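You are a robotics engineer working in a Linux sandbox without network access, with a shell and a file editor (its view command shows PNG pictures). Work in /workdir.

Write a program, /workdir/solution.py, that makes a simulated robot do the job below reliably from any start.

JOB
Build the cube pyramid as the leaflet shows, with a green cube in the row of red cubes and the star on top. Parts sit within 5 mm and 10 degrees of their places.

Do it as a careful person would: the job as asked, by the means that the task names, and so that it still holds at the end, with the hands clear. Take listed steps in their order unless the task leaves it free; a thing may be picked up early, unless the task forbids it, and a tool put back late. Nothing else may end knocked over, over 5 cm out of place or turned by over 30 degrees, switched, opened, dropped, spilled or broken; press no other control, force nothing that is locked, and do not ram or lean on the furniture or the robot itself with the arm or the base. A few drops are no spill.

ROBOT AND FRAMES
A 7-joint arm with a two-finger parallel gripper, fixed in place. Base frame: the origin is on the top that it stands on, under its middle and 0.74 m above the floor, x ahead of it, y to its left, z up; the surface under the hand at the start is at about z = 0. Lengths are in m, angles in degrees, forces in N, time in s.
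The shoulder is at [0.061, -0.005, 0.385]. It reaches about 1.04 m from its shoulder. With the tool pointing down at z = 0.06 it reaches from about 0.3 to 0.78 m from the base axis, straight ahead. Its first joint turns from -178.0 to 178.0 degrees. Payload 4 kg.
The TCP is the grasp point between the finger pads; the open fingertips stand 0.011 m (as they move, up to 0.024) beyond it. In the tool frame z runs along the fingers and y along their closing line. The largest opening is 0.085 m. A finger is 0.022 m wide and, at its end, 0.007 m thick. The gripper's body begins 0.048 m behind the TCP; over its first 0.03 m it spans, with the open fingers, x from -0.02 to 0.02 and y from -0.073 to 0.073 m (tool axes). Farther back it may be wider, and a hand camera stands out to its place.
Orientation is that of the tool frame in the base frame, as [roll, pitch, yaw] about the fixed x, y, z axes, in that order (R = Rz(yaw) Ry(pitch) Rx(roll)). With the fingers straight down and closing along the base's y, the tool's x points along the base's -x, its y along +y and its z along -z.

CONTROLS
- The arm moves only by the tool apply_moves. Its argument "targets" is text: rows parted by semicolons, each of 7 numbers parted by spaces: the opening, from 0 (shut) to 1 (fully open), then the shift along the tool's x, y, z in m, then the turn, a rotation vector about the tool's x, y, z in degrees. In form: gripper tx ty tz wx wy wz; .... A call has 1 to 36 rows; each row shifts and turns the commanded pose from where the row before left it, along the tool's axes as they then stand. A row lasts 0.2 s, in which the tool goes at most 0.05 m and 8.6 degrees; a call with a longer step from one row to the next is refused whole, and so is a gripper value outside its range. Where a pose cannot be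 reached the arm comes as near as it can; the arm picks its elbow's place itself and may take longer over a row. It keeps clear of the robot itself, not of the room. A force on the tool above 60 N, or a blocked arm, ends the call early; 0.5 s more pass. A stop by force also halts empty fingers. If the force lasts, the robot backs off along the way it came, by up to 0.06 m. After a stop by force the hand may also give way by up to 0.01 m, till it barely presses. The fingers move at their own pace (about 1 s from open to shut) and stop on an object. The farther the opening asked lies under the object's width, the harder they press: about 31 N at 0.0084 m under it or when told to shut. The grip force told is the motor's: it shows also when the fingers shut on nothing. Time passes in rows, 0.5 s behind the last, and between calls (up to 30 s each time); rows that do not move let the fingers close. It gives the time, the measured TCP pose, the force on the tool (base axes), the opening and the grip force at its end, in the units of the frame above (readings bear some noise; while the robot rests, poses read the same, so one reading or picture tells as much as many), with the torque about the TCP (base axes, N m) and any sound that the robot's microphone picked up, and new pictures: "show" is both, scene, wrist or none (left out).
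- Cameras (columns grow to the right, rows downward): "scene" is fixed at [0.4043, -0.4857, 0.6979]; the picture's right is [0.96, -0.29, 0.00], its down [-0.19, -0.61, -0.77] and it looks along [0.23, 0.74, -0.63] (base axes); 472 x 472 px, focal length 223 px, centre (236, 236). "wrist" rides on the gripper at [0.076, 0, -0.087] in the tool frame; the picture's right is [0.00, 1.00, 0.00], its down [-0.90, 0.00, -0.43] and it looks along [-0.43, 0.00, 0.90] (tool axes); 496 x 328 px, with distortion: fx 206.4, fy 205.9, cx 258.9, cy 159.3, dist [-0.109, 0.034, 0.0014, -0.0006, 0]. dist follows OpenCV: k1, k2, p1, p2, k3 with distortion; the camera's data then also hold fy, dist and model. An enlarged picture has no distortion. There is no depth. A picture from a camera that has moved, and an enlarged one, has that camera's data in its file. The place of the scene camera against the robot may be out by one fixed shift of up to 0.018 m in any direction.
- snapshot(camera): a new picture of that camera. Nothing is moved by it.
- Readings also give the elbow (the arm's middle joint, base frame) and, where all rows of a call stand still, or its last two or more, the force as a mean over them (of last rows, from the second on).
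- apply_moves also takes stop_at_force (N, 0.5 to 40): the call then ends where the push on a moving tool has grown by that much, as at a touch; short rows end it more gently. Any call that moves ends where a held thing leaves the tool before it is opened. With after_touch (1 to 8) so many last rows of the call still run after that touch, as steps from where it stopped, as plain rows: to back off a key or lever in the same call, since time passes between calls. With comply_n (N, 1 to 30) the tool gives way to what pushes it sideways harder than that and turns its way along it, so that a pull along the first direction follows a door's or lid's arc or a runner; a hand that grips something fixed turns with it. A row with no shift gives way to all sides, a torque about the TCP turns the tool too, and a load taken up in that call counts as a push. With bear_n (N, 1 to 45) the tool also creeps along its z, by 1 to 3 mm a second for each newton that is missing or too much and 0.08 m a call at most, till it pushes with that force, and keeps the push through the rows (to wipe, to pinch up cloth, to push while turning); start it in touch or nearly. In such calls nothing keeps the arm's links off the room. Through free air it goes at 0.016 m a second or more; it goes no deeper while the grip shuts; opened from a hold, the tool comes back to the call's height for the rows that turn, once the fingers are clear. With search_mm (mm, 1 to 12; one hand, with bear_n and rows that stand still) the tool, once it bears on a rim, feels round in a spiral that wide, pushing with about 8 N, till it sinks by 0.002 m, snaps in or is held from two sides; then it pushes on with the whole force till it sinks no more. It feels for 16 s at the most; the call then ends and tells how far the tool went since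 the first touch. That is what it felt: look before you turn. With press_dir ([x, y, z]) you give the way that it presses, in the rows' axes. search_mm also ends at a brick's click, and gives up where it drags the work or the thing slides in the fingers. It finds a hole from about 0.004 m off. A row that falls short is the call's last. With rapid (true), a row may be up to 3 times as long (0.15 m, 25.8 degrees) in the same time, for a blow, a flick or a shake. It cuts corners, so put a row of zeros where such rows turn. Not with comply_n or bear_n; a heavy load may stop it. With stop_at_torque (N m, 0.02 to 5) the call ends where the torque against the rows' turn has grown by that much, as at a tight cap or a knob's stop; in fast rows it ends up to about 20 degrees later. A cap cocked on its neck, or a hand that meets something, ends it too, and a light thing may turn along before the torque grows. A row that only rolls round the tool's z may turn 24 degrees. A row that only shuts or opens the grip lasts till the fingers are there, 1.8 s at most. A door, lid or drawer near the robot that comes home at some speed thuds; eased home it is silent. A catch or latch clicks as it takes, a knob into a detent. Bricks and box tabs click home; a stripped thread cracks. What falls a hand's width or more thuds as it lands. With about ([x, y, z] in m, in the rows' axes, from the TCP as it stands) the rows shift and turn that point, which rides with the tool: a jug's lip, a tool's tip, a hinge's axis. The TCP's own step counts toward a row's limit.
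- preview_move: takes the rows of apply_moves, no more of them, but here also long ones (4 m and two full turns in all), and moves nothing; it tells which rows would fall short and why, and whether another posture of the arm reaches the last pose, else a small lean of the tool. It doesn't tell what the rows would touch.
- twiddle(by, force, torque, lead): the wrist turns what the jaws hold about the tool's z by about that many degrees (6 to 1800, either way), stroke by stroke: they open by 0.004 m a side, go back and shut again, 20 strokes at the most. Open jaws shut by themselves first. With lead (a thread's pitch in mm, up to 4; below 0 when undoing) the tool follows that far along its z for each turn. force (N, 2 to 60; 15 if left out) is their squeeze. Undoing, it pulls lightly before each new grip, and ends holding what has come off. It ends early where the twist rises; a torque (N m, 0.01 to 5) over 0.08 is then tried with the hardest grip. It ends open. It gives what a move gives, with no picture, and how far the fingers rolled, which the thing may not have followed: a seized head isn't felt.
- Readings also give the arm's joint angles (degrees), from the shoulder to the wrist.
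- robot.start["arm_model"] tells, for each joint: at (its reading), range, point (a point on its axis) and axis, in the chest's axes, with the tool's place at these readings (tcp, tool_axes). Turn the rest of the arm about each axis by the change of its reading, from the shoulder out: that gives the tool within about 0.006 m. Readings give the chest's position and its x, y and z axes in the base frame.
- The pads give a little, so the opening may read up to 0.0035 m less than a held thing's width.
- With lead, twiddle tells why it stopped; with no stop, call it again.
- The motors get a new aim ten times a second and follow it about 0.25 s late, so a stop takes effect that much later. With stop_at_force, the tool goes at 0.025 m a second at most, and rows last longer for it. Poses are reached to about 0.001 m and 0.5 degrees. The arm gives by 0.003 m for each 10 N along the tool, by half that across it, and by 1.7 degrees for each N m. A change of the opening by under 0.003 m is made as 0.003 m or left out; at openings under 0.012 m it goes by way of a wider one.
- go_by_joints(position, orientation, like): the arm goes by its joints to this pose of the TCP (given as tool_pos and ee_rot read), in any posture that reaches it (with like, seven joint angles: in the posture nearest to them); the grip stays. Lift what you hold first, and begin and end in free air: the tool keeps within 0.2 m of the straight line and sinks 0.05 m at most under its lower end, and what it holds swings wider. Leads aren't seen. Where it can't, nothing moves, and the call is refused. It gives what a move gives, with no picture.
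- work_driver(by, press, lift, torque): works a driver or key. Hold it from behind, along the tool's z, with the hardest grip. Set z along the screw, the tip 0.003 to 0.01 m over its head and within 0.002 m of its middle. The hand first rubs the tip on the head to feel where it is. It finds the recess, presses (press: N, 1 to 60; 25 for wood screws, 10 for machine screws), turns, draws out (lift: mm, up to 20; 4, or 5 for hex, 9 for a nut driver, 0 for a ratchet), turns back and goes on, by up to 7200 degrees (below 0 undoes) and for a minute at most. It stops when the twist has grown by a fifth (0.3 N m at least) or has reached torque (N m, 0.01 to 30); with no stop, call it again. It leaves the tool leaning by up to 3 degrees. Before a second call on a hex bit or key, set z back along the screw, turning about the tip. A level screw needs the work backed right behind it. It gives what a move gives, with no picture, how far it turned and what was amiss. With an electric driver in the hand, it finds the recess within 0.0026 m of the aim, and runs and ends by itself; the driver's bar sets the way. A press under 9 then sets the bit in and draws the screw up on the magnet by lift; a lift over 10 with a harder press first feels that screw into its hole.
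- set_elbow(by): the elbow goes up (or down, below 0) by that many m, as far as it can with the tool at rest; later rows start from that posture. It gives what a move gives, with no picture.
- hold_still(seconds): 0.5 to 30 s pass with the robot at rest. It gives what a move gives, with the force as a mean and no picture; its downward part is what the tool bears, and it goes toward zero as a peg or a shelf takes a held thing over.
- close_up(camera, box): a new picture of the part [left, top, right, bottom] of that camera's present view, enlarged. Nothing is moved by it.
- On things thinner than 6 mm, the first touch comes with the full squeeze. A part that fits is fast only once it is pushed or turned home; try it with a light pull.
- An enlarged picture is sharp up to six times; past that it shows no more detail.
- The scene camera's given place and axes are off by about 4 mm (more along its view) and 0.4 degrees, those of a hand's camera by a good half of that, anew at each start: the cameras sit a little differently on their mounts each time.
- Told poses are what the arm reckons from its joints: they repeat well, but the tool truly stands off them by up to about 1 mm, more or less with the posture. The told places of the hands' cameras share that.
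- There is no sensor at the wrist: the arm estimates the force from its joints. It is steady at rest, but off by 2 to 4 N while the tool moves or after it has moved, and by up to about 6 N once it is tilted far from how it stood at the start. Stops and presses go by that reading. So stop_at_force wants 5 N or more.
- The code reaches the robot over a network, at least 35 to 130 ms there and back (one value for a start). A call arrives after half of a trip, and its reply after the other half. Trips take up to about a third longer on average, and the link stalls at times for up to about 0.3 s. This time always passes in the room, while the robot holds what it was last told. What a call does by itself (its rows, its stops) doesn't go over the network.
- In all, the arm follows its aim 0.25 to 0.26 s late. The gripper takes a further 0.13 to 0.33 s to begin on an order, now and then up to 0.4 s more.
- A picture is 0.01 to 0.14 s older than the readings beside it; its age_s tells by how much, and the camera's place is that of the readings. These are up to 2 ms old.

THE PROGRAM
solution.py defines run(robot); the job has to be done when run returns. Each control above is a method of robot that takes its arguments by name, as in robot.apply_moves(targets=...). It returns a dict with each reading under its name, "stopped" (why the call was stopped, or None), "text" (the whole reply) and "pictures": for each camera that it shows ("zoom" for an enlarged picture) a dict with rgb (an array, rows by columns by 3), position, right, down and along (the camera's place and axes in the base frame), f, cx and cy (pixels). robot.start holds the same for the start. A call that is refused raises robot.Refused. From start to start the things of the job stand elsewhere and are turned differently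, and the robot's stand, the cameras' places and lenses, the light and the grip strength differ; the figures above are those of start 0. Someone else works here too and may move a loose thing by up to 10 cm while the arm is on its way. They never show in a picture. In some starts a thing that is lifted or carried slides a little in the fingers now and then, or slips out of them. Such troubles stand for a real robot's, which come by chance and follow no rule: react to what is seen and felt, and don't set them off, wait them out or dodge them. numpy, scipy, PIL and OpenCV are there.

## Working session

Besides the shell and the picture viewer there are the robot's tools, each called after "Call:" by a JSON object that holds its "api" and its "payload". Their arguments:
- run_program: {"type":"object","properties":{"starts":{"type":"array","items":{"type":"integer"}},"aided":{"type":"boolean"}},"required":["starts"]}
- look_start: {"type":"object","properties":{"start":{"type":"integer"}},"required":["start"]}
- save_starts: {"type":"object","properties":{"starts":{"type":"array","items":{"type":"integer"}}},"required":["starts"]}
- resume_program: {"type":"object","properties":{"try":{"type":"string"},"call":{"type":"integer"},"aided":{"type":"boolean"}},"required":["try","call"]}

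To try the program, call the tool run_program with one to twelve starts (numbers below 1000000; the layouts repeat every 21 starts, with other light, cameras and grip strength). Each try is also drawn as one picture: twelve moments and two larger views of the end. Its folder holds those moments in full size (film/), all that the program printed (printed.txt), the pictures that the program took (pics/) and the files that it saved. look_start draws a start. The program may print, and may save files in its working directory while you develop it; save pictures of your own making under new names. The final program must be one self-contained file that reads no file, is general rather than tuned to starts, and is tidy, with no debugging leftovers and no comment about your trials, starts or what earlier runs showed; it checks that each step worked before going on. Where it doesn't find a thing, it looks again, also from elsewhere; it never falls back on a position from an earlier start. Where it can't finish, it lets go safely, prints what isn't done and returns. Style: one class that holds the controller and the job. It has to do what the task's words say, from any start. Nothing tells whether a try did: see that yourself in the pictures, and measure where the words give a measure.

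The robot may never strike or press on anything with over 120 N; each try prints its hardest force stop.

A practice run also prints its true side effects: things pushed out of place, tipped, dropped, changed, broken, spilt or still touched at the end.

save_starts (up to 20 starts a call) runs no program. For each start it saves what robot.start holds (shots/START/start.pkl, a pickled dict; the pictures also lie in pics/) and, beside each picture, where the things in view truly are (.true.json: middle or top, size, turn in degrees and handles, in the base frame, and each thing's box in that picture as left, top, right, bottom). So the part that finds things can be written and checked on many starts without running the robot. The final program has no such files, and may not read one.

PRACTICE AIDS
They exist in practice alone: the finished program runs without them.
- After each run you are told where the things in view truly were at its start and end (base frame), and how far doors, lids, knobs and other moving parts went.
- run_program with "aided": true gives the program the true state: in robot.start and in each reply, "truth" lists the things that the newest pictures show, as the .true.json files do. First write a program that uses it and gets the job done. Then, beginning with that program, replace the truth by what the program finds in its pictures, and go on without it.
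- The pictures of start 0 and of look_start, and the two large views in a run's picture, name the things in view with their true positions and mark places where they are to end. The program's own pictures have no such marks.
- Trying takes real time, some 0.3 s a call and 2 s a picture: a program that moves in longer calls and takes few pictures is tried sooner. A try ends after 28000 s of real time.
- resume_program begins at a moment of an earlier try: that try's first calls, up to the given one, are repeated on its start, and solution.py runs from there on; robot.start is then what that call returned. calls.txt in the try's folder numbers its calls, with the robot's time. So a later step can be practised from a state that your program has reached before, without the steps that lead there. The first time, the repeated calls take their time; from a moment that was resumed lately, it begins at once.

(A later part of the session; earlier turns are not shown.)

Call:
{"api": "run_program", "payload": {"starts": [300,301,302,303,304,305,306,307,308,309,310]}}

```text
start 300: the program ran to its end; ended at 466 s after 341 calls; force stops 0; side effects: none; picture: runs/042_start300/film.png
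truly, at the start (base frame, m): cube middle [0.206, 0.19, 0.018], turned 75.0 degrees; cube middle [0.118, 0.311, 0.018], turned 116.0 degrees; cube middle [0.655, 0.053, 0.018], turned 94.0 degrees; cube middle [0.462, 0.017, 0.018], turned -102.0 degrees; cube middle [0.339, 0.099, 0.018], turned -173.0 degrees; cube middle [0.256, 0.267, 0.018], turned -94.0 degrees; cube middle [0.512, 0.252, 0.018], turned -35.0 degrees; cube middle [0.524, 0.318, 0.018], turned -97.0 degrees; cube middle [0.661, 0.269, 0.018], turned 70.0 degrees; cube middle [0.609, 0.194, 0.018], turned 109.0 degrees; cube middle [0.324, 0.265, 0.018], turned -43.0 degrees; cube middle [0.43, 0.372, 0.018], turned -67.0 degrees; cube middle [0.549, 0.109, 0.018], turned -157.0 degrees; cube middle [0.39, -0.019, 0.018], turned 119.0 degrees; cube middle [0.449, 0.105, 0.018], turned 54.0 degrees; star topper middle [0.761, 0.146, 0.032], turned -7.0 degrees
truly, at the end (base frame, m): cube middle [0.448, 0.2, 0.054], turned 0.0 degrees; cube middle [0.392, 0.2, 0.162], turned 0.0 degrees; cube middle [0.41, 0.2, 0.198], turned 91.0 degrees; cube middle [0.484, 0.2, 0.054], turned -90.0 degrees; cube middle [0.336, 0.201, 0.054], turned 180.0 degrees; cube middle [0.465, 0.201, 0.09], turned -180.0 degrees; cube middle [0.392, 0.2, 0.09], turned -90.0 degrees; cube middle [0.428, 0.2, 0.09], turned -90.0 degrees; cube middle [0.43, 0.201, 0.162], turned 90.0 degrees; cube middle [0.373, 0.2, 0.126], turned 90.0 degrees; cube middle [0.353, 0.2, 0.09], turned 0.0 degrees; cube middle [0.448, 0.2, 0.126], turned -90.0 degrees; cube middle [0.373, 0.2, 0.054], turned 180.0 degrees; cube middle [0.41, 0.2, 0.126], turned 90.0 degrees; cube middle [0.41, 0.2, 0.054], turned 1.0 degrees; star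 topper middle [0.41, 0.2, 0.239], turned 1.0 degrees
The pyramid stands, with the star on top.

start 301: the program ran to its end; ended at 457 s after 342 calls; force stops 0; side effects: none; picture: runs/042_start301/film.png
truly, at the start (base frame, m): cube middle [0.266, 0.386, 0.018], turned -37.0 degrees; cube middle [0.439, 0.176, 0.018], turned 105.0 degrees; cube middle [0.792, 0.306, 0.018], turned 121.0 degrees; cube middle [0.674, 0.334, 0.018], turned -63.0 degrees; cube middle [0.564, 0.324, 0.018], turned -6.0 degrees; cube middle [0.076, 0.397, 0.018], turned 89.0 degrees; cube middle [0.721, 0.119, 0.018], turned 75.0 degrees; cube middle [0.065, 0.315, 0.018], turned -99.0 degrees; cube middle [0.335, 0.331, 0.018], turned -79.0 degrees; cube middle [0.702, 0.256, 0.018], turned -82.0 degrees; cube middle [0.188, 0.412, 0.018], turned 116.0 degrees; cube middle [0.416, 0.348, 0.018], turned -16.0 degrees; cube middle [0.766, 0.224, 0.018], turned 145.0 degrees; cube middle [0.436, 0.063, 0.018], turned 7.0 degrees; cube middle [0.264, 0.155, 0.018], turned -119.0 degrees; star topper middle [0.501, 0.316, 0.032], turned -101.0 degrees
truly, at the end (base frame, m): cube middle [0.492, 0.25, 0.162], turned -90.0 degrees; cube middle [0.472, 0.25, 0.054], turned 0.0 degrees; cube middle [0.473, 0.25, 0.126], turned 90.0 degrees; cube middle [0.584, 0.249, 0.054], turned -90.0 degrees; cube middle [0.436, 0.249, 0.054], turned 0.0 degrees; cube middle [0.51, 0.25, 0.198], turned -1.0 degrees; cube middle [0.491, 0.25, 0.09], turned 90.0 degrees; cube middle [0.528, 0.25, 0.162], turned 179.0 degrees; cube middle [0.454, 0.25, 0.09], turned -90.0 degrees; cube middle [0.51, 0.25, 0.054], turned -90.0 degrees; cube middle [0.51, 0.249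, 0.126], turned 0.0 degrees; cube middle [0.547, 0.25, 0.126], turned -90.0 degrees; cube middle [0.548, 0.25, 0.054], turned 90.0 degrees; cube middle [0.529, 0.25, 0.09], turned 0.0 degrees; cube middle [0.566, 0.25, 0.09], turned 180.0 degrees; star topper middle [0.509, 0.25, 0.239], turned 180.0 degrees
The pyramid stands, with the star on top.

start 302: the program ran to its end; ended at 504 s after 363 calls; force stops 0; side effects: none; picture: runs/042_start302/film.png
truly, at the start (base frame, m): cube middle [0.545, 0.053, 0.018], turned -41.0 degrees; cube middle [0.479, 0.149, 0.018], turned -171.0 degrees; cube middle [0.705, 0.46, 0.018], turned 135.0 degrees; cube middle [0.558, 0.376, 0.018], turned -101.0 degrees; cube middle [0.543, 0.472, 0.018], turned 112.0 degrees; cube middle [0.337, 0.012, 0.018], turned -44.0 degrees; cube middle [0.503, 0.423, 0.018], turned 117.0 degrees; cube middle [0.162, 0.068, 0.018], turned 162.0 degrees; cube middle [0.562, 0.236, 0.018], turned -33.0 degrees; cube middle [0.612, 0.291, 0.018], turned 95.0 degrees; cube middle [0.365, 0.243, 0.018], turned -91.0 degrees; cube middle [0.263, 0.092, 0.018], turned 50.0 degrees; cube middle [0.681, 0.322, 0.018], turned 48.0 degrees; cube middle [0.325, 0.318, 0.018], turned -175.0 degrees; cube middle [0.45, 0.336, 0.018], turned -170.0 degrees; star topper middle [0.515, 0.657, 0.032], turned 39.0 degrees
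truly, at the end (base frame, m): cube middle [0.52, 0.307, 0.054], turned -45.0 degrees; cube middle [0.414, 0.202, 0.054], turned -135.0 degrees; cube middle [0.466, 0.254, 0.198], turned 136.0 degrees; cube middle [0.44, 0.227, 0.054], turned -135.0 degrees; cube middle [0.454, 0.241, 0.162], turned 135.0 degrees; cube middle [0.481, 0.267, 0.162], turned -45.0 degrees; cube middle [0.454, 0.241, 0.09], turned 135.0 degrees; cube middle [0.467, 0.255, 0.126], turned -135.0 degrees; cube middle [0.428, 0.215, 0.09], turned 46.0 degrees; cube middle [0.507, 0.294, 0.09], turned 135.0 degrees; cube middle [0.48, 0.268, 0.09], turned -45.0 degrees; cube middle [0.493, 0.28, 0.126], turned 45.0 degrees; cube middle [0.494, 0.281, 0.054], turned 45.0 degrees; cube middle [0.441, 0.228, 0.126], turned 135.0 degrees; cube middle [0.467, 0.254, 0.054], turned 135.0 degrees; star topper middle [0.466, 0.254, 0.239], turned 46.0 degrees
The pyramid stands, with the star on top.

start 303: the program ran to its end; ended at 491 s after 341 calls; force stops 0; side effects: none; picture: runs/042_start303/film.png
truly, at the start (base frame, m): cube middle [0.196, 0.317, 0.018], turned 103.0 degrees; cube middle [0.279, 0.049, 0.018], turned -90.0 degrees; cube middle [0.581, 0.334, 0.018], turned -49.0 degrees; cube middle [0.358, 0.315, 0.018], turned -94.0 degrees; cube middle [0.626, 0.246, 0.018], turned -34.0 degrees; cube middle [0.146, 0.511, 0.018], turned -61.0 degrees; cube middle [0.489, 0.356, 0.018], turned -39.0 degrees; cube middle [0.405, 0.133, 0.018], turned -110.0 degrees; cube middle [0.668, 0.391, 0.018], turned -107.0 degrees; cube middle [0.427, 0.32, 0.018], turned 175.0 degrees; cube middle [0.263, 0.354, 0.018], turned -166.0 degrees; cube middle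 [0.194, 0.233, 0.018], turned -113.0 degrees; cube middle [0.647, 0.174, 0.018], turned 33.0 degrees; cube middle [0.503, 0.185, 0.018], turned 92.0 degrees; cube middle [0.068, 0.321, 0.018], turned 69.0 degrees; star topper middle [0.72, 0.245, 0.032], turned -15.0 degrees
truly, at the end (base frame, m): cube middle [0.484, 0.251, 0.054], turned 0.0 degrees; cube middle [0.448, 0.251, 0.054], turned -90.0 degrees; cube middle [0.372, 0.25, 0.126], turned -90.0 degrees; cube middle [0.336, 0.25, 0.054], turned 180.0 degrees; cube middle [0.372, 0.25, 0.054], turned -90.0 degrees; cube middle [0.409, 0.25, 0.198], turned 90.0 degrees; cube middle [0.391, 0.25, 0.09], turned -90.0 degrees; cube middle [0.429, 0.25, 0.09], turned -90.0 degrees; cube middle [0.41, 0.25, 0.126], turned -180.0 degrees; cube middle [0.41, 0.249, 0.054], turned 90.0 degrees; cube middle [0.466, 0.25, 0.09], turned 90.0 degrees; cube middle [0.447, 0.25, 0.126], turned 180.0 degrees; cube middle [0.391, 0.25, 0.162], turned 0.0 degrees; cube middle [0.354, 0.25, 0.09], turned 0.0 degrees; cube middle [0.429, 0.25, 0.162], turned 0.0 degrees; star topper middle [0.409, 0.25, 0.239], turned 1.0 degrees
The pyramid stands, with the star on top.

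start 304: the program ran to its end; ended at 537 s after 385 calls; force stops 0; side effects: none; picture: runs/042_start304/film.png
truly, at the start (base frame, m): cube middle [0.088, 0.304, 0.018], turned 131.0 degrees; cube middle [0.17, 0.294, 0.018], turned 37.0 degrees; cube middle [0.441, 0.682, 0.018], turned 32.0 degrees; cube middle [0.371, 0.348, 0.018], turned -117.0 degrees; cube middle [0.453, 0.6, 0.018], turned -17.0 degrees; cube middle [0.009, 0.298, 0.018], turned 15.0 degrees; cube middle [0.224, 0.618, 0.018], turned -157.0 degrees; cube middle [0.254, 0.332, 0.018], turned -109.0 degrees; cube middle [0.547, 0.694, 0.018], turned 143.0 degrees; cube middle [0.28, 0.671, 0.018], turned -49.0 degrees; cube middle [0.028, 0.392, 0.018], turned -94.0 degrees; cube middle [0.15, 0.43, 0.018], turned -7.0 degrees; cube middle [0.509, 0.524, 0.018], turned -143.0 degrees; cube middle [0.136, 0.351, 0.018], turned -109.0 degrees; cube middle [0.353, 0.419, 0.018], turned 81.0 degrees; star topper middle [0.3, 0.793, 0.032], turned 1.0 degrees
truly, at the end (base frame, m): cube middle [0.307, 0.52, 0.054], turned 135.0 degrees; cube middle [0.228, 0.439, 0.054], turned -45.0 degrees; cube middle [0.269, 0.481, 0.162], turned 45.0 degrees; cube middle [0.202, 0.414, 0.054], turned -135.0 degrees; cube middle [0.282, 0.494, 0.054], turned -45.0 degrees; cube middle [0.255, 0.467, 0.198], turned -44.0 degrees; cube middle [0.242, 0.454, 0.09], turned 135.0 degrees; cube middle [0.215, 0.427, 0.09], turned -135.0 degrees; cube middle [0.295, 0.506, 0.09], turned 136.0 degrees; cube middle [0.229, 0.44, 0.126], turned -45.0 degrees; cube middle [0.255, 0.467, 0.126], turned -135.0 degrees; cube middle [0.281, 0.493, 0.126], turned -135.0 degrees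; cube middle [0.242, 0.454, 0.162], turned -135.0 degrees; cube middle [0.269, 0.48, 0.09], turned -135.0 degrees; cube middle [0.256, 0.467, 0.054], turned 45.0 degrees; star topper middle [0.255, 0.467, 0.239], turned -134.0 degrees
The pyramid stands, with the star on top.

start 305: the program ran to its end; ended at 497 s after 369 calls; force stops 0; side effects: none; picture: runs/042_start305/film.png
truly, at the start (base frame, m): cube middle [0.781, 0.351, 0.018], turned 144.0 degrees; cube middle [0.729, 0.26, 0.018], turned 23.0 degrees; cube middle [0.473, -0.194, 0.018], turned 146.0 degrees; cube middle [0.511, 0.32, 0.018], turned 71.0 degrees; cube middle [0.269, -0.045, 0.018], turned -46.0 degrees; cube middle [0.879, 0.267, 0.018], turned -175.0 degrees; cube middle [0.373, 0.237, 0.018], turned 94.0 degrees; cube middle [0.599, 0.039, 0.018], turned -162.0 degrees; cube middle [0.448, 0.057, 0.018], turned -109.0 degrees; cube middle [0.451, 0.27, 0.018], turned -20.0 degrees; cube middle [0.649, 0.1, 0.018], turned 156.0 degrees; cube middle [0.714, 0.17, 0.018], turned -78.0 degrees; cube middle [0.325, -0.173, 0.018], turned -163.0 degrees; cube middle [0.604, 0.309, 0.018], turned 22.0 degrees; cube middle [0.6, 0.136, 0.018], turned -120.0 degrees; star topper middle [0.355, 0.091, 0.032], turned 11.0 degrees
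truly, at the end (base frame, m): cube middle [0.471, 0.117, 0.054], turned 135.0 degrees; cube middle [0.55, 0.197, 0.054], turned 46.0 degrees; cube middle [0.524, 0.17, 0.198], turned -135.0 degrees; cube middle [0.575, 0.223, 0.054], turned 45.0 degrees; cube middle [0.497, 0.143, 0.054], turned 45.0 degrees; cube middle [0.51, 0.157, 0.162], turned -135.0 degrees; cube middle [0.536, 0.183, 0.09], turned 136.0 degrees; cube middle [0.55, 0.196, 0.126], turned -135.0 degrees; cube middle [0.51, 0.157, 0.09], turned -135.0 degrees; cube middle [0.563, 0.21, 0.09], turned -45.0 degrees; cube middle [0.483, 0.13, 0.09], turned -135.0 degrees; cube middle [0.497, 0.143, 0.126], turned -45.0 degrees; cube middle [0.537, 0.184, 0.162], turned -45.0 degrees; cube middle [0.524, 0.171, 0.126], turned 45.0 degrees; cube middle [0.524, 0.171, 0.054], turned -45.0 degrees; star topper middle [0.524, 0.17, 0.239], turned 45.0 degrees
The pyramid stands, with the star on top.

start 306: the program ran to its end; ended at 546 s after 397 calls; force stops 0; side effects: none; picture: runs/042_start306/film.png
truly, at the start (base frame, m): cube middle [0.146, 0.284, 0.018], turned 106.0 degrees; cube middle [0.228, 0.31, 0.018], turned 2.0 degrees; cube middle [0.829, 0.347, 0.018], turned 168.0 degrees; cube middle [0.362, 0.09, 0.018], turned -7.0 degrees; cube middle [0.845, 0.272, 0.018], turned -122.0 degrees; cube middle [0.384, 0.154, 0.018], turned -140.0 degrees; cube middle [0.572, 0.387, 0.018], turned 40.0 degrees; cube middle [0.186, 0.215, 0.018], turned -168.0 degrees; cube middle [0.759, 0.269, 0.018], turned 10.0 degrees; cube middle [0.685, 0.102, 0.018], turned 70.0 degrees; cube middle [0.067, 0.371, 0.018], turned -18.0 degrees; cube middle [0.402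, 0.384, 0.018], turned 114.0 degrees; cube middle [0.594, 0.138, 0.018], turned 0.0 degrees; cube middle [0.468, 0.353, 0.018], turned -139.0 degrees; cube middle [0.514, 0.083, 0.018], turned -80.0 degrees; star topper middle [0.647, 0.271, 0.032], turned -55.0 degrees
truly, at the end (base frame, m): cube middle [0.441, 0.251, 0.162], turned 0.0 degrees; cube middle [0.498, 0.249, 0.054], turned -90.0 degrees; cube middle [0.516, 0.25, 0.09], turned -180.0 degrees; cube middle [0.422, 0.25, 0.054], turned -90.0 degrees; cube middle [0.534, 0.25, 0.054], turned 180.0 degrees; cube middle [0.404, 0.25, 0.09], turned 180.0 degrees; cube middle [0.441, 0.25, 0.09], turned 0.0 degrees; cube middle [0.46, 0.25, 0.126], turned -180.0 degrees; cube middle [0.479, 0.25, 0.162], turned 0.0 degrees; cube middle [0.423, 0.25, 0.126], turned 90.0 degrees; cube middle [0.459, 0.25, 0.198], turned -90.0 degrees; cube middle [0.498, 0.25, 0.126], turned 90.0 degrees; cube middle [0.386, 0.25, 0.054], turned -90.0 degrees; cube middle [0.46, 0.249, 0.054], turned 180.0 degrees; cube middle [0.479, 0.25, 0.09], turned -90.0 degrees; star topper middle [0.459, 0.25, 0.239], turned 0.0 degrees
The pyramid stands, with the star on top.

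start 307: the program ran to its end; ended at 518 s after 377 calls; force stops 0; side effects: none; picture: runs/042_start307/film.png
truly, at the start (base frame, m): cube middle [0.656, 0.571, 0.018], turned 28.0 degrees; cube middle [0.701, 0.346, 0.018], turned -41.0 degrees; cube middle [0.212, 0.03, 0.018], turned -174.0 degrees; cube middle [0.544, 0.197, 0.018], turned 77.0 degrees; cube middle [0.32, 0.44, 0.018], turned -31.0 degrees; cube middle [0.374, 0.512, 0.018], turned 123.0 degrees; cube middle [0.131, 0.28, 0.018], turned -80.0 degrees; cube middle [0.614, 0.326, 0.018], turned -51.0 degrees; cube middle [0.341, 0.166, 0.018], turned -14.0 degrees; cube middle [0.379, -0.099, 0.018], turned 15.0 degrees; cube middle [0.518, 0.294, 0.018], turned -127.0 degrees; cube middle [0.505, 0.505, 0.018], turned 175.0 degrees; cube middle [0.313, 0.238, 0.018], turned -166.0 degrees; cube middle [0.833, 0.589, 0.018], turned -26.0 degrees; cube middle [0.633, 0.413, 0.018], turned 72.0 degrees; star topper middle [0.374, 0.36, 0.032], turned 168.0 degrees
truly, at the end (base frame, m): cube middle [0.465, 0.325, 0.162], turned 45.0 degrees; cube middle [0.425, 0.285, 0.054], turned -45.0 degrees; cube middle [0.439, 0.298, 0.162], turned -135.0 degrees; cube middle [0.505, 0.364, 0.054], turned 135.0 degrees; cube middle [0.399, 0.259, 0.054], turned -45.0 degrees; cube middle [0.452, 0.312, 0.126], turned 135.0 degrees; cube middle [0.465, 0.325, 0.09], turned -134.0 degrees; cube middle [0.44, 0.298, 0.09], turned -44.0 degrees; cube middle [0.413, 0.272, 0.09], turned 46.0 degrees; cube middle [0.453, 0.312, 0.198], turned 45.0 degrees; cube middle [0.453, 0.312, 0.054], turned -45.0 degrees; cube middle [0.426, 0.285, 0.126], turned 135.0 degrees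; cube middle [0.479, 0.339, 0.054], turned -135.0 degrees; cube middle [0.492, 0.353, 0.09], turned -45.0 degrees; cube middle [0.479, 0.339, 0.126], turned 45.0 degrees; star topper middle [0.452, 0.312, 0.239], turned 46.0 degrees
The pyramid stands, with the star on top.

start 308: the program ran to its end; ended at 482 s after 362 calls; force stops 0; side effects: none; picture: runs/042_start308/film.png
truly, at the start (base frame, m): cube middle [0.332, 0.092, 0.018], turned 16.0 degrees; cube middle [0.185, -0.034, 0.018], turned -96.0 degrees; cube middle [0.822, 0.054, 0.018], turned -153.0 degrees; cube middle [0.397, 0.117, 0.018], turned 160.0 degrees; cube middle [0.394, 0.007, 0.018], turned -141.0 degrees; cube middle [0.486, 0.155, 0.018], turned -84.0 degrees; cube middle [0.639, 0.102, 0.018], turned -88.0 degrees; cube middle [0.263, 0.191, 0.018], turned 65.0 degrees; cube middle [0.566, 0.137, 0.018], turned -137.0 degrees; cube middle [0.713, -0.049, 0.018], turned -113.0 degrees; cube middle [0.487, -0.056, 0.018], turned 4.0 degrees; cube middle [0.47, -0.123, 0.018], turned 76.0 degrees; cube middle [0.567, -0.104, 0.018], turned 179.0 degrees; cube middle [0.602, 0.003, 0.018], turned -151.0 degrees; cube middle [0.334, -0.111, 0.018], turned 163.0 degrees; star topper middle [0.884, -0.039, 0.032], turned -116.0 degrees
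truly, at the end (base frame, m): cube middle [0.491, 0.05, 0.162], turned 0.0 degrees; cube middle [0.436, 0.05, 0.054], turned -90.0 degrees; cube middle [0.511, 0.05, 0.198], turned -180.0 degrees; cube middle [0.584, 0.05, 0.054], turned -180.0 degrees; cube middle [0.472, 0.05, 0.054], turned -180.0 degrees; cube middle [0.529, 0.049, 0.09], turned -90.0 degrees; cube middle [0.492, 0.049, 0.09], turned -90.0 degrees; cube middle [0.529, 0.05, 0.162], turned 0.0 degrees; cube middle [0.51, 0.05, 0.054], turned 180.0 degrees; cube middle [0.473, 0.05, 0.126], turned -90.0 degrees; cube middle [0.567, 0.05, 0.09], turned 0.0 degrees; cube middle [0.548, 0.05, 0.126], turned 90.0 degrees; cube middle [0.548, 0.05, 0.054], turned 180.0 degrees; cube middle [0.454, 0.05, 0.09], turned -90.0 degrees; cube middle [0.511, 0.05, 0.126], turned -180.0 degrees; star topper middle [0.511, 0.049, 0.239], turned 0.0 degrees
The pyramid stands, with the star on top.

start 309: the program ran to its end; ended at 524 s after 361 calls; force stops 0; side effects: none; picture: runs/042_start309/film.png
truly, at the start (base frame, m): cube middle [0.352, 0.018, 0.018], turned 2.0 degrees; cube middle [0.332, 0.305, 0.018], turned -91.0 degrees; cube middle [0.686, 0.344, 0.018], turned -118.0 degrees; cube middle [0.408, 0.211, 0.018], turned -78.0 degrees; cube middle [0.381, 0.081, 0.018], turned 117.0 degrees; cube middle [0.487, 0.224, 0.018], turned -14.0 degrees; cube middle [0.233, 0.228, 0.018], turned -44.0 degrees; cube middle [0.598, 0.179, 0.018], turned -114.0 degrees; cube middle [0.799, 0.234, 0.018], turned -145.0 degrees; cube middle [0.277, 0.161, 0.018], turned 136.0 degrees; cube middle [0.277, 0.045, 0.018], turned -39.0 degrees; cube middle [0.552, -0.048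, 0.018], turned 33.0 degrees; cube middle [0.314, 0.239, 0.018], turned 175.0 degrees; cube middle [0.151, 0.21, 0.018], turned 137.0 degrees; star topper middle [0.578, 0.07, 0.032], turned -144.0 degrees
truly, at the end (base frame, m): cube middle [0.372, 0.15, 0.054], turned 0.0 degrees; cube middle [0.391, 0.15, 0.162], turned -90.0 degrees; cube middle [0.373, 0.15, 0.126], turned 180.0 degrees; cube middle [0.448, 0.15, 0.054], turned -180.0 degrees; cube middle [0.335, 0.15, 0.054], turned 180.0 degrees; cube middle [0.41, 0.15, 0.054], turned -180.0 degrees; cube middle [0.391, 0.15, 0.09], turned -90.0 degrees; cube middle [0.429, 0.15, 0.162], turned -90.0 degrees; cube middle [0.41, 0.15, 0.126], turned -90.0 degrees; cube middle [0.41, 0.15, 0.198], turned -180.0 degrees; cube middle [0.429, 0.15, 0.09], turned 180.0 degrees; cube middle [0.448, 0.15, 0.126], turned 0.0 degrees; cube middle [0.484, 0.149, 0.054], turned 0.0 degrees; cube middle [0.354, 0.15, 0.09], turned 90.0 degrees; cube middle [0.466, 0.149, 0.09], turned 90.0 degrees; star topper middle [0.41, 0.15, 0.239], turned -180.0 degrees
The pyramid stands, with the star on top.

start 310: the program ran to its end; ended at 462 s after 338 calls; force stops 0; side effects: none; picture: runs/042_start310/film.png
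truly, at the start (base frame, m): cube middle [0.191, 0.207, 0.018], turned 157.0 degrees; cube middle [0.264, -0.13, 0.018], turned 125.0 degrees; cube middle [0.478, -0.067, 0.018], turned 158.0 degrees; cube middle [0.28, -0.407, 0.018], turned 179.0 degrees; cube middle [0.51, -0.436, 0.018], turned -117.0 degrees; cube middle [0.271, 0.125, 0.018], turned -84.0 degrees; cube middle [0.44, -0.122, 0.018], turned 156.0 degrees; cube middle [0.535, -0.196, 0.018], turned -12.0 degrees; cube middle [0.358, -0.307, 0.018], turned -41.0 degrees; cube middle [0.587, -0.356, 0.018], turned 125.0 degrees; cube middle [0.34, 0.007, 0.018], turned 72.0 degrees; cube middle [0.342, -0.224, 0.018], turned 110.0 degrees; cube middle [0.603, -0.259, 0.018], turned 85.0 degrees; cube middle [0.409, -0.379, 0.018], turned 60.0 degrees; cube middle [0.245, -0.049, 0.018], turned 7.0 degrees; star topper middle [0.692, -0.276, 0.032], turned -133.0 degrees
truly, at the end (base frame, m): cube middle [0.383, -0.171, 0.162], turned 45.0 degrees; cube middle [0.343, -0.132, 0.054], turned 135.0 degrees; cube middle [0.41, -0.198, 0.09], turned 135.0 degrees; cube middle [0.448, -0.236, 0.054], turned -135.0 degrees; cube middle [0.422, -0.211, 0.054], turned -135.0 degrees; cube middle [0.395, -0.183, 0.198], turned -135.0 degrees; cube middle [0.383, -0.171, 0.09], turned 45.0 degrees; cube middle [0.356, -0.145, 0.09], turned -44.0 degrees; cube middle [0.396, -0.184, 0.054], turned -45.0 degrees; cube middle [0.409, -0.197, 0.162], turned 136.0 degrees; cube middle [0.37, -0.157, 0.126], turned 45.0 degrees; cube middle [0.423, -0.211, 0.126], turned -134.0 degrees; cube middle [0.369, -0.157, 0.054], turned 45.0 degrees; cube middle [0.437, -0.224, 0.09], turned 45.0 degrees; cube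 middle [0.396, -0.183, 0.126], turned -45.0 degrees; star topper middle [0.395, -0.183, 0.239], turned 135.0 degrees
The pyramid stands, with the star on top.
```

Call:
{"api": "run_program", "payload": {"starts": [311,312,313,314,315,316,317,318,319,320]}}

```text
start 311: the program ran to its end; ended at 495 s after 361 calls; force stops 0; side effects: none; picture: runs/043_start311/film.png
truly, at the start (base frame, m): cube middle [0.54, 0.058, 0.018], turned -148.0 degrees; cube middle [0.258, -0.08, 0.018], turned -84.0 degrees; cube middle [0.492, 0.352, 0.018], turned -38.0 degrees; cube middle [0.472, 0.478, 0.018], turned 62.0 degrees; cube middle [0.567, 0.364, 0.018], turned -29.0 degrees; cube middle [0.184, 0.141, 0.018], turned 84.0 degrees; cube middle [0.42, 0.394, 0.018], turned 81.0 degrees; cube middle [0.563, 0.233, 0.018], turned 64.0 degrees; cube middle [0.762, 0.303, 0.018], turned -102.0 degrees; cube middle [0.665, 0.358, 0.018], turned -88.0 degrees; cube middle [0.146, 0.238, 0.018], turned -85.0 degrees; cube middle [0.431, 0.089, 0.018], turned -83.0 degrees; cube middle [0.554, 0.517, 0.018], turned 73.0 degrees; cube middle [0.361, 0.299, 0.018], turned -84.0 degrees; cube middle [0.303, 0.227, 0.018], turned 83.0 degrees; star topper middle [0.666, 0.257, 0.032], turned 133.0 degrees
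truly, at the end (base frame, m): cube middle [0.44, 0.227, 0.054], turned -134.0 degrees; cube middle [0.454, 0.241, 0.162], turned -45.0 degrees; cube middle [0.427, 0.215, 0.09], turned 45.0 degrees; cube middle [0.52, 0.307, 0.054], turned 45.0 degrees; cube middle [0.414, 0.202, 0.054], turned -45.0 degrees; cube middle [0.466, 0.254, 0.198], turned 135.0 degrees; cube middle [0.454, 0.242, 0.09], turned 45.0 degrees; cube middle [0.467, 0.255, 0.054], turned 135.0 degrees; cube middle [0.481, 0.268, 0.162], turned -45.0 degrees; cube middle [0.44, 0.228, 0.126], turned -45.0 degrees; cube middle [0.467, 0.254, 0.126], turned -45.0 degrees; cube middle [0.494, 0.282, 0.126], turned -45.0 degrees; cube middle [0.494, 0.282, 0.054], turned 45.0 degrees; cube middle [0.48, 0.268, 0.09], turned -45.0 degrees; cube middle [0.507, 0.295, 0.09], turned 45.0 degrees; star topper middle [0.466, 0.255, 0.239], turned -135.0 degrees
The pyramid stands, with the star on top.

start 312: the program ran to its end; ended at 559 s after 377 calls; force stops 0; side effects: none; picture: runs/043_start312/film.png
truly, at the start (base frame, m): cube middle [0.405, 0.315, 0.018], turned 50.0 degrees; cube middle [0.315, 0.13, 0.018], turned -123.0 degrees; cube middle [0.774, 0.342, 0.018], turned -112.0 degrees; cube middle [0.492, 0.335, 0.018], turned 164.0 degrees; cube middle [0.717, 0.151, 0.018], turned -115.0 degrees; cube middle [0.554, 0.403, 0.018], turned 79.0 degrees; cube middle [0.769, 0.264, 0.018], turned 175.0 degrees; cube middle [0.249, 0.253, 0.018], turned -167.0 degrees; cube middle [0.864, 0.168, 0.018], turned -121.0 degrees; cube middle [0.638, 0.199, 0.018], turned 177.0 degrees; cube middle [0.155, 0.32, 0.018], turned -49.0 degrees; cube middle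 [0.389, 0.241, 0.018], turned -96.0 degrees; cube middle [0.679, 0.324, 0.018], turned -90.0 degrees; cube middle [0.299, 0.398, 0.018], turned 139.0 degrees; cube middle [0.511, 0.131, 0.018], turned 157.0 degrees; star topper middle [0.579, 0.325, 0.032], turned 22.0 degrees
truly, at the end (base frame, m): cube middle [0.472, 0.25, 0.054], turned 91.0 degrees; cube middle [0.548, 0.25, 0.054], turned -180.0 degrees; cube middle [0.529, 0.25, 0.162], turned -180.0 degrees; cube middle [0.435, 0.25, 0.054], turned 90.0 degrees; cube middle [0.492, 0.251, 0.162], turned -90.0 degrees; cube middle [0.529, 0.25, 0.09], turned 0.0 degrees; cube middle [0.492, 0.25, 0.09], turned 180.0 degrees; cube middle [0.511, 0.25, 0.126], turned 180.0 degrees; cube middle [0.566, 0.25, 0.09], turned -90.0 degrees; cube middle [0.454, 0.25, 0.09], turned 180.0 degrees; cube middle [0.51, 0.25, 0.198], turned -90.0 degrees; cube middle [0.548, 0.25, 0.126], turned 90.0 degrees; cube middle [0.584, 0.25, 0.054], turned -90.0 degrees; cube middle [0.473, 0.25, 0.126], turned 90.0 degrees; cube middle [0.511, 0.25, 0.054], turned 180.0 degrees; star topper middle [0.51, 0.25, 0.239], turned 0.0 degrees
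The pyramid stands, with the star on top.

start 313: the program ran to its end; ended at 462 s after 338 calls; force stops 0; side effects: none; picture: runs/043_start313/film.png
truly, at the start (base frame, m): cube middle [0.236, -0.282, 0.018], turned -173.0 degrees; cube middle [0.139, -0.339, 0.018], turned -73.0 degrees; cube middle [0.256, -0.619, 0.018], turned 77.0 degrees; cube middle [0.22, -0.211, 0.018], turned -10.0 degrees; cube middle [0.275, -0.438, 0.018], turned 47.0 degrees; cube middle [0.353, -0.21, 0.018], turned 87.0 degrees; cube middle [0.14, -0.555, 0.018], turned -4.0 degrees; cube middle [0.353, -0.469, 0.018], turned 42.0 degrees; cube middle [0.222, -0.738, 0.018], turned -161.0 degrees; cube middle [0.309, -0.719, 0.018], turned 162.0 degrees; cube middle [0.266, -0.058, 0.018], turned 82.0 degrees; cube middle [0.28, -0.126, 0.018], turned 165.0 degrees; cube middle [0.307, -0.545, 0.018], turned -76.0 degrees; cube middle [0.093, -0.198, 0.018], turned -35.0 degrees; cube middle [0.109, -0.49, 0.018], turned 7.0 degrees; star topper middle [0.316, -0.368, 0.032], turned -180.0 degrees
truly, at the end (base frame, m): cube middle [0.199, -0.484, 0.054], turned 180.0 degrees; cube middle [0.199, -0.372, 0.054], turned 0.0 degrees; cube middle [0.2, -0.43, 0.09], turned 90.0 degrees; cube middle [0.2, -0.392, 0.162], turned -90.0 degrees; cube middle [0.2, -0.336, 0.054], turned 0.0 degrees; cube middle [0.2, -0.373, 0.126], turned 90.0 degrees; cube middle [0.2, -0.392, 0.09], turned 0.0 degrees; cube middle [0.2, -0.355, 0.09], turned 0.0 degrees; cube middle [0.2, -0.429, 0.162], turned -180.0 degrees; cube middle [0.2, -0.411, 0.126], turned 180.0 degrees; cube middle [0.2, -0.41, 0.198], turned 0.0 degrees; cube middle [0.2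, -0.449, 0.126], turned 90.0 degrees; cube middle [0.2, -0.448, 0.054], turned -89.0 degrees; cube middle [0.2, -0.466, 0.09], turned 0.0 degrees; cube middle [0.2, -0.41, 0.054], turned 0.0 degrees; star topper middle [0.2, -0.41, 0.239], turned 90.0 degrees
The pyramid stands, with the star on top.

start 314: the program ran to its end; ended at 560 s after 395 calls; force stops 0; side effects: none; picture: runs/043_start314/film.png
truly, at the start (base frame, m): cube middle [0.757, 0.324, 0.018], turned -48.0 degrees; cube middle [0.663, 0.294, 0.018], turned 105.0 degrees; cube middle [0.417, 0.15, 0.018], turned -167.0 degrees; cube middle [0.444, 0.272, 0.018], turned -113.0 degrees; cube middle [0.676, 0.123, 0.018], turned -113.0 degrees; cube middle [0.873, 0.216, 0.018], turned -38.0 degrees; cube middle [0.444, 0.069, 0.018], turned 149.0 degrees; cube middle [0.677, 0.213, 0.018], turned -52.0 degrees; cube middle [0.212, -0.053, 0.018], turned 92.0 degrees; cube middle [0.492, 0.012, 0.018], turned 84.0 degrees; cube middle [0.795, 0.394, 0.018], turned 85.0 degrees; cube middle [0.604, 0.261, 0.018], turned 70.0 degrees; cube middle [0.375, -0.16, 0.018], turned 60.0 degrees; cube middle [0.574, 0.066, 0.018], turned -59.0 degrees; cube middle [0.565, 0.329, 0.018], turned 28.0 degrees; star topper middle [0.428, -0.116, 0.032], turned 56.0 degrees
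truly, at the end (base frame, m): cube middle [0.496, 0.143, 0.054], turned -45.0 degrees; cube middle [0.471, 0.117, 0.054], turned 135.0 degrees; cube middle [0.524, 0.171, 0.054], turned 135.0 degrees; cube middle [0.576, 0.223, 0.054], turned -135.0 degrees; cube middle [0.55, 0.198, 0.054], turned -45.0 degrees; cube middle [0.51, 0.157, 0.162], turned 45.0 degrees; cube middle [0.536, 0.183, 0.09], turned 135.0 degrees; cube middle [0.483, 0.129, 0.09], turned -45.0 degrees; cube middle [0.523, 0.17, 0.198], turned 135.0 degrees; cube middle [0.55, 0.197, 0.126], turned 135.0 degrees; cube middle [0.508, 0.156, 0.09], turned 135.0 degrees; cube middle [0.496, 0.143, 0.126], turned 45.0 degrees; cube middle [0.537, 0.184, 0.162], turned 135.0 degrees; cube middle [0.564, 0.21, 0.09], turned -45.0 degrees; cube middle [0.523, 0.171, 0.126], turned 45.0 degrees; star topper middle [0.523, 0.17, 0.239], turned 45.0 degrees
The pyramid stands, with the star on top.

start 315: the program ran to its end; ended at 510 s after 356 calls; force stops 0; side effects: none; picture: runs/043_start315/film.png
truly, at the start (base frame, m): cube middle [0.431, 0.265, 0.018], turned 153.0 degrees; cube middle [0.388, 0.171, 0.018], turned -90.0 degrees; cube middle [0.767, -0.028, 0.018], turned -53.0 degrees; cube middle [0.466, 0.188, 0.018], turned 99.0 degrees; cube middle [0.593, -0.088, 0.018], turned -75.0 degrees; cube middle [0.426, -0.076, 0.018], turned -164.0 degrees; cube middle [0.56, 0.249, 0.018], turned 165.0 degrees; cube middle [0.578, 0.132, 0.018], turned -49.0 degrees; cube middle [0.8, 0.041, 0.018], turned 131.0 degrees; cube middle [0.667, 0.162, 0.018], turned -3.0 degrees; cube middle [0.282, 0.165, 0.018], turned 38.0 degrees; cube middle [0.154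, 0.159, 0.018], turned 152.0 degrees; cube middle [0.577, 0.017, 0.018], turned -164.0 degrees; cube middle [0.415, 0.036, 0.018], turned 55.0 degrees; cube middle [0.243, 0.235, 0.018], turned 5.0 degrees; star topper middle [0.776, 0.138, 0.032], turned -159.0 degrees
truly, at the end (base frame, m): cube middle [0.498, 0.1, 0.054], turned 90.0 degrees; cube middle [0.422, 0.1, 0.054], turned -180.0 degrees; cube middle [0.48, 0.101, 0.162], turned -90.0 degrees; cube middle [0.385, 0.1, 0.054], turned 90.0 degrees; cube middle [0.443, 0.101, 0.162], turned -90.0 degrees; cube middle [0.48, 0.101, 0.09], turned -180.0 degrees; cube middle [0.443, 0.101, 0.09], turned 180.0 degrees; cube middle [0.404, 0.1, 0.09], turned -90.0 degrees; cube middle [0.461, 0.101, 0.198], turned 90.0 degrees; cube middle [0.424, 0.101, 0.126], turned 1.0 degrees; cube middle [0.516, 0.101, 0.09], turned 0.0 degrees; cube middle [0.499, 0.101, 0.126], turned 180.0 degrees; cube middle [0.534, 0.1, 0.054], turned -180.0 degrees; cube middle [0.461, 0.101, 0.054], turned 0.0 degrees; cube middle [0.461, 0.101, 0.126], turned -90.0 degrees; star topper middle [0.461, 0.101, 0.239], turned -179.0 degrees
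The pyramid stands, with the star on top.

start 316: the program ran to its end; ended at 479 s after 350 calls; force stops 0; side effects: none; picture: runs/043_start316/film.png
truly, at the start (base frame, m): cube middle [0.149, 0.509, 0.018], turned -61.0 degrees; cube middle [0.217, 0.265, 0.018], turned -31.0 degrees; cube middle [0.762, 0.324, 0.018], turned -174.0 degrees; cube middle [0.602, 0.16, 0.018], turned 86.0 degrees; cube middle [0.504, 0.15, 0.018], turned 62.0 degrees; cube middle [0.346, 0.362, 0.018], turned -11.0 degrees; cube middle [0.81, 0.211, 0.018], turned 6.0 degrees; cube middle [0.651, 0.371, 0.018], turned 7.0 degrees; cube middle [0.392, 0.154, 0.018], turned 90.0 degrees; cube middle [0.521, 0.306, 0.018], turned -91.0 degrees; cube middle [0.411, 0.093, 0.018], turned 169.0 degrees; cube middle [0.27, 0.419, 0.018], turned -160.0 degrees; cube middle [0.685, 0.14, 0.018], turned -115.0 degrees; cube middle [0.449, 0.341, 0.018], turned 174.0 degrees; cube middle [0.151, 0.27, 0.018], turned 87.0 degrees; star topper middle [0.621, 0.242, 0.032], turned -36.0 degrees
truly, at the end (base frame, m): cube middle [0.442, 0.25, 0.162], turned 180.0 degrees; cube middle [0.534, 0.25, 0.054], turned -90.0 degrees; cube middle [0.479, 0.25, 0.162], turned -180.0 degrees; cube middle [0.422, 0.25, 0.054], turned 90.0 degrees; cube middle [0.386, 0.249, 0.054], turned 0.0 degrees; cube middle [0.517, 0.25, 0.09], turned -90.0 degrees; cube middle [0.442, 0.249, 0.09], turned 0.0 degrees; cube middle [0.461, 0.25, 0.126], turned 0.0 degrees; cube middle [0.479, 0.249, 0.09], turned 0.0 degrees; cube middle [0.46, 0.249, 0.054], turned 180.0 degrees; cube middle [0.423, 0.249, 0.126], turned -180.0 degrees; cube middle [0.498, 0.249,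 0.126], turned 90.0 degrees; cube middle [0.498, 0.25, 0.054], turned -91.0 degrees; cube middle [0.404, 0.249, 0.09], turned 90.0 degrees; cube middle [0.46, 0.25, 0.198], turned 0.0 degrees; star topper middle [0.46, 0.25, 0.239], turned 0.0 degrees
The pyramid stands, with the star on top.

start 317: the program ran to its end; ended at 525 s after 365 calls; force stops 0; side effects: none; picture: runs/043_start317/film.png
truly, at the start (base frame, m): cube middle [0.286, 0.266, 0.018], turned -177.0 degrees; cube middle [0.24, 0.065, 0.018], turned 73.0 degrees; cube middle [0.395, -0.198, 0.018], turned 29.0 degrees; cube middle [0.632, -0.193, 0.018], turned 123.0 degrees; cube middle [0.507, -0.252, 0.018], turned 56.0 degrees; cube middle [0.48, -0.013, 0.018], turned -18.0 degrees; cube middle [0.497, -0.154, 0.018], turned 136.0 degrees; cube middle [0.341, -0.15, 0.018], turned 112.0 degrees; cube middle [0.47, -0.359, 0.018], turned 168.0 degrees; cube middle [0.258, -0.248, 0.018], turned 67.0 degrees; cube middle [0.24, -0.032, 0.018], turned 70.0 degrees; cube middle [0.413, 0.007, 0.018], turned 143.0 degrees; cube middle [0.772, -0.345, 0.018], turned -63.0 degrees; cube middle [0.54, -0.073, 0.018], turned 94.0 degrees; cube middle [0.283, 0.131, 0.018], turned -140.0 degrees; star topper middle [0.671, -0.249, 0.032], turned -124.0 degrees
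truly, at the end (base frame, m): cube middle [0.423, -0.14, 0.054], turned 45.0 degrees; cube middle [0.369, -0.086, 0.054], turned 45.0 degrees; cube middle [0.356, -0.074, 0.09], turned -45.0 degrees; cube middle [0.449, -0.166, 0.054], turned 135.0 degrees; cube middle [0.343, -0.061, 0.054], turned 45.0 degrees; cube middle [0.41, -0.126, 0.09], turned -45.0 degrees; cube middle [0.384, -0.1, 0.09], turned 45.0 degrees; cube middle [0.396, -0.113, 0.054], turned 45.0 degrees; cube middle [0.409, -0.127, 0.162], turned 135.0 degrees; cube middle [0.37, -0.087, 0.126], turned 45.0 degrees; cube middle [0.397, -0.114, 0.126], turned 45.0 degrees; cube middle [0.424, -0.14, 0.126], turned 135.0 degrees; cube middle [0.382, -0.099, 0.162], turned -45.0 degrees; cube middle [0.436, -0.153, 0.09], turned 45.0 degrees; cube middle [0.396, -0.113, 0.198], turned 135.0 degrees; star topper middle [0.396, -0.113, 0.239], turned 135.0 degrees
The pyramid stands, with the star on top.

start 318: the program ran to its end; ended at 481 s after 339 calls; force stops 0; side effects: none; picture: runs/043_start318/film.png
truly, at the start (base frame, m): cube middle [0.096, 0.281, 0.018], turned 10.0 degrees; cube middle [0.118, 0.437, 0.018], turned 2.0 degrees; cube middle [0.499, 0.173, 0.018], turned 95.0 degrees; cube middle [0.665, 0.386, 0.018], turned -79.0 degrees; cube middle [0.42, 0.167, 0.018], turned -127.0 degrees; cube middle [0.254, 0.262, 0.018], turned -20.0 degrees; cube middle [0.786, 0.277, 0.018], turned -21.0 degrees; cube middle [0.312, 0.158, 0.018], turned -142.0 degrees; cube middle [0.632, 0.267, 0.018], turned 93.0 degrees; cube middle [0.352, 0.342, 0.018], turned -11.0 degrees; cube middle [0.165, 0.244, 0.018], turned -28.0 degrees; cube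 middle [-0.008, 0.271, 0.018], turned -67.0 degrees; cube middle [0.479, 0.368, 0.018], turned 36.0 degrees; cube middle [0.341, 0.043, 0.018], turned 54.0 degrees; cube middle [0.235, 0.365, 0.018], turned 28.0 degrees; star topper middle [0.648, 0.137, 0.032], turned -139.0 degrees
truly, at the end (base frame, m): cube middle [0.448, 0.25, 0.054], turned -90.0 degrees; cube middle [0.391, 0.25, 0.162], turned -90.0 degrees; cube middle [0.354, 0.25, 0.09], turned 0.0 degrees; cube middle [0.484, 0.25, 0.054], turned -90.0 degrees; cube middle [0.335, 0.249, 0.054], turned 180.0 degrees; cube middle [0.466, 0.25, 0.09], turned 0.0 degrees; cube middle [0.391, 0.251, 0.09], turned 0.0 degrees; cube middle [0.429, 0.25, 0.09], turned 180.0 degrees; cube middle [0.428, 0.25, 0.162], turned 90.0 degrees; cube middle [0.41, 0.25, 0.054], turned -90.0 degrees; cube middle [0.41, 0.25, 0.198], turned -90.0 degrees; cube middle [0.448, 0.25, 0.126], turned 180.0 degrees; cube middle [0.372, 0.25, 0.054], turned 0.0 degrees; cube middle [0.411, 0.25, 0.126], turned 90.0 degrees; cube middle [0.373, 0.25, 0.126], turned 0.0 degrees; star topper middle [0.41, 0.25, 0.239], turned 179.0 degrees
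The pyramid stands, with the star on top.

start 319: the program ran to its end; ended at 464 s after 341 calls; force stops 0; side effects: none; picture: runs/043_start319/film.png
truly, at the start (base frame, m): cube middle [0.324, 0.32, 0.018], turned -138.0 degrees; cube middle [0.17, 0.226, 0.018], turned -161.0 degrees; cube middle [0.492, 0.128, 0.018], turned -81.0 degrees; cube middle [0.824, 0.184, 0.018], turned -6.0 degrees; cube middle [0.706, 0.498, 0.018], turned -115.0 degrees; cube middle [0.478, 0.332, 0.018], turned 120.0 degrees; cube middle [0.755, 0.256, 0.018], turned -34.0 degrees; cube middle [0.052, 0.437, 0.018], turned -161.0 degrees; cube middle [0.414, 0.337, 0.018], turned 28.0 degrees; cube middle [0.636, 0.347, 0.018], turned -163.0 degrees; cube middle [0.059, 0.342, 0.018], turned 158.0 degrees; cube middle [0.199, 0.374, 0.018], turned 124.0 degrees; cube middle [0.607, 0.117, 0.018], turned 29.0 degrees; cube middle [0.346, 0.137, 0.018], turned 27.0 degrees; cube middle [0.551, 0.274, 0.018], turned -133.0 degrees; star topper middle [0.56, 0.204, 0.032], turned 177.0 degrees
truly, at the end (base frame, m): cube middle [0.335, 0.249, 0.054], turned -180.0 degrees; cube middle [0.484, 0.25, 0.054], turned -179.0 degrees; cube middle [0.372, 0.25, 0.126], turned -90.0 degrees; cube middle [0.392, 0.25, 0.162], turned 1.0 degrees; cube middle [0.447, 0.25, 0.054], turned -180.0 degrees; cube middle [0.353, 0.25, 0.09], turned 0.0 degrees; cube middle [0.391, 0.25, 0.09], turned -90.0 degrees; cube middle [0.41, 0.25, 0.198], turned 90.0 degrees; cube middle [0.409, 0.25, 0.054], turned 1.0 degrees; cube middle [0.41, 0.25, 0.126], turned 180.0 degrees; cube middle [0.429, 0.251, 0.162], turned 90.0 degrees; cube middle [0.448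, 0.25, 0.126], turned 90.0 degrees; cube middle [0.372, 0.25, 0.054], turned 0.0 degrees; cube middle [0.429, 0.25, 0.09], turned 0.0 degrees; cube middle [0.466, 0.251, 0.09], turned 180.0 degrees; star topper middle [0.41, 0.25, 0.239], turned -180.0 degrees
The pyramid stands, with the star on top.

start 320: the program ran to its end; ended at 585 s after 405 calls; force stops 0; side effects: none; picture: runs/043_start320/film.png
truly, at the start (base frame, m): cube middle [0.04, 0.47, 0.018], turned 112.0 degrees; cube middle [0.198, 0.313, 0.018], turned 75.0 degrees; cube middle [0.659, 0.444, 0.018], turned -168.0 degrees; cube middle [0.591, 0.263, 0.018], turned 78.0 degrees; cube middle [0.788, 0.137, 0.018], turned -58.0 degrees; cube middle [-0.041, 0.418, 0.018], turned -148.0 degrees; cube middle [0.79, 0.384, 0.018], turned -119.0 degrees; cube middle [0.501, 0.269, 0.018], turned -146.0 degrees; cube middle [0.555, 0.055, 0.018], turned -114.0 degrees; cube middle [0.423, 0.381, 0.018], turned 114.0 degrees; cube middle [0.329, 0.364, 0.018], turned 3.0 degrees; cube middle [0.013, 0.241, 0.018], turned -97.0 degrees; cube middle [0.615, 0.125, 0.018], turned -144.0 degrees; cube middle [0.107, 0.362, 0.018], turned -68.0 degrees; cube middle [0.299, 0.18, 0.018], turned -13.0 degrees; star topper middle [0.412, 0.155, 0.032], turned -103.0 degrees
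truly, at the end (base frame, m): cube middle [0.398, 0.25, 0.054], turned 0.0 degrees; cube middle [0.286, 0.25, 0.054], turned 0.0 degrees; cube middle [0.381, 0.25, 0.162], turned -180.0 degrees; cube middle [0.323, 0.25, 0.054], turned 90.0 degrees; cube middle [0.344, 0.25, 0.162], turned -90.0 degrees; cube middle [0.361, 0.25, 0.198], turned 90.0 degrees; cube middle [0.342, 0.25, 0.09], turned 180.0 degrees; cube middle [0.305, 0.25, 0.09], turned -180.0 degrees; cube middle [0.417, 0.25, 0.09], turned -90.0 degrees; cube middle [0.38, 0.25, 0.09], turned 90.0 degrees; cube middle [0.361, 0.249, 0.054], turned -90.0 degrees; cube middle [0.399, 0.25, 0.126], turned 180.0 degrees; cube middle [0.434, 0.25, 0.054], turned -180.0 degrees; cube middle [0.324, 0.25, 0.126], turned 180.0 degrees; cube middle [0.361, 0.25, 0.126], turned -90.0 degrees; star topper middle [0.361, 0.25, 0.239], turned 1.0 degrees
The pyramid stands, with the star on top.
```

```bash
cd /workdir && md5sum solution.py && wc -l solution.py && ls runs | tail -n 25 && ls runs/043_start320
```

```text
9e00bef281d9c32938ae6a005cc8cb8b  solution.py
1660 solution.py
041_start202
041_start223
041_start244
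041_start265
042_start300
042_start301
042_start302
042_start303
042_start304
042_start305
042_start306
042_start307
042_start308
042_start309
042_start310
043_start311
043_start312
043_start313
043_start314
043_start315
043_start316
043_start317
043_start318
043_start319
043_start320
calls.txt
film
film.png
pics
printed.txt
solution.py
```

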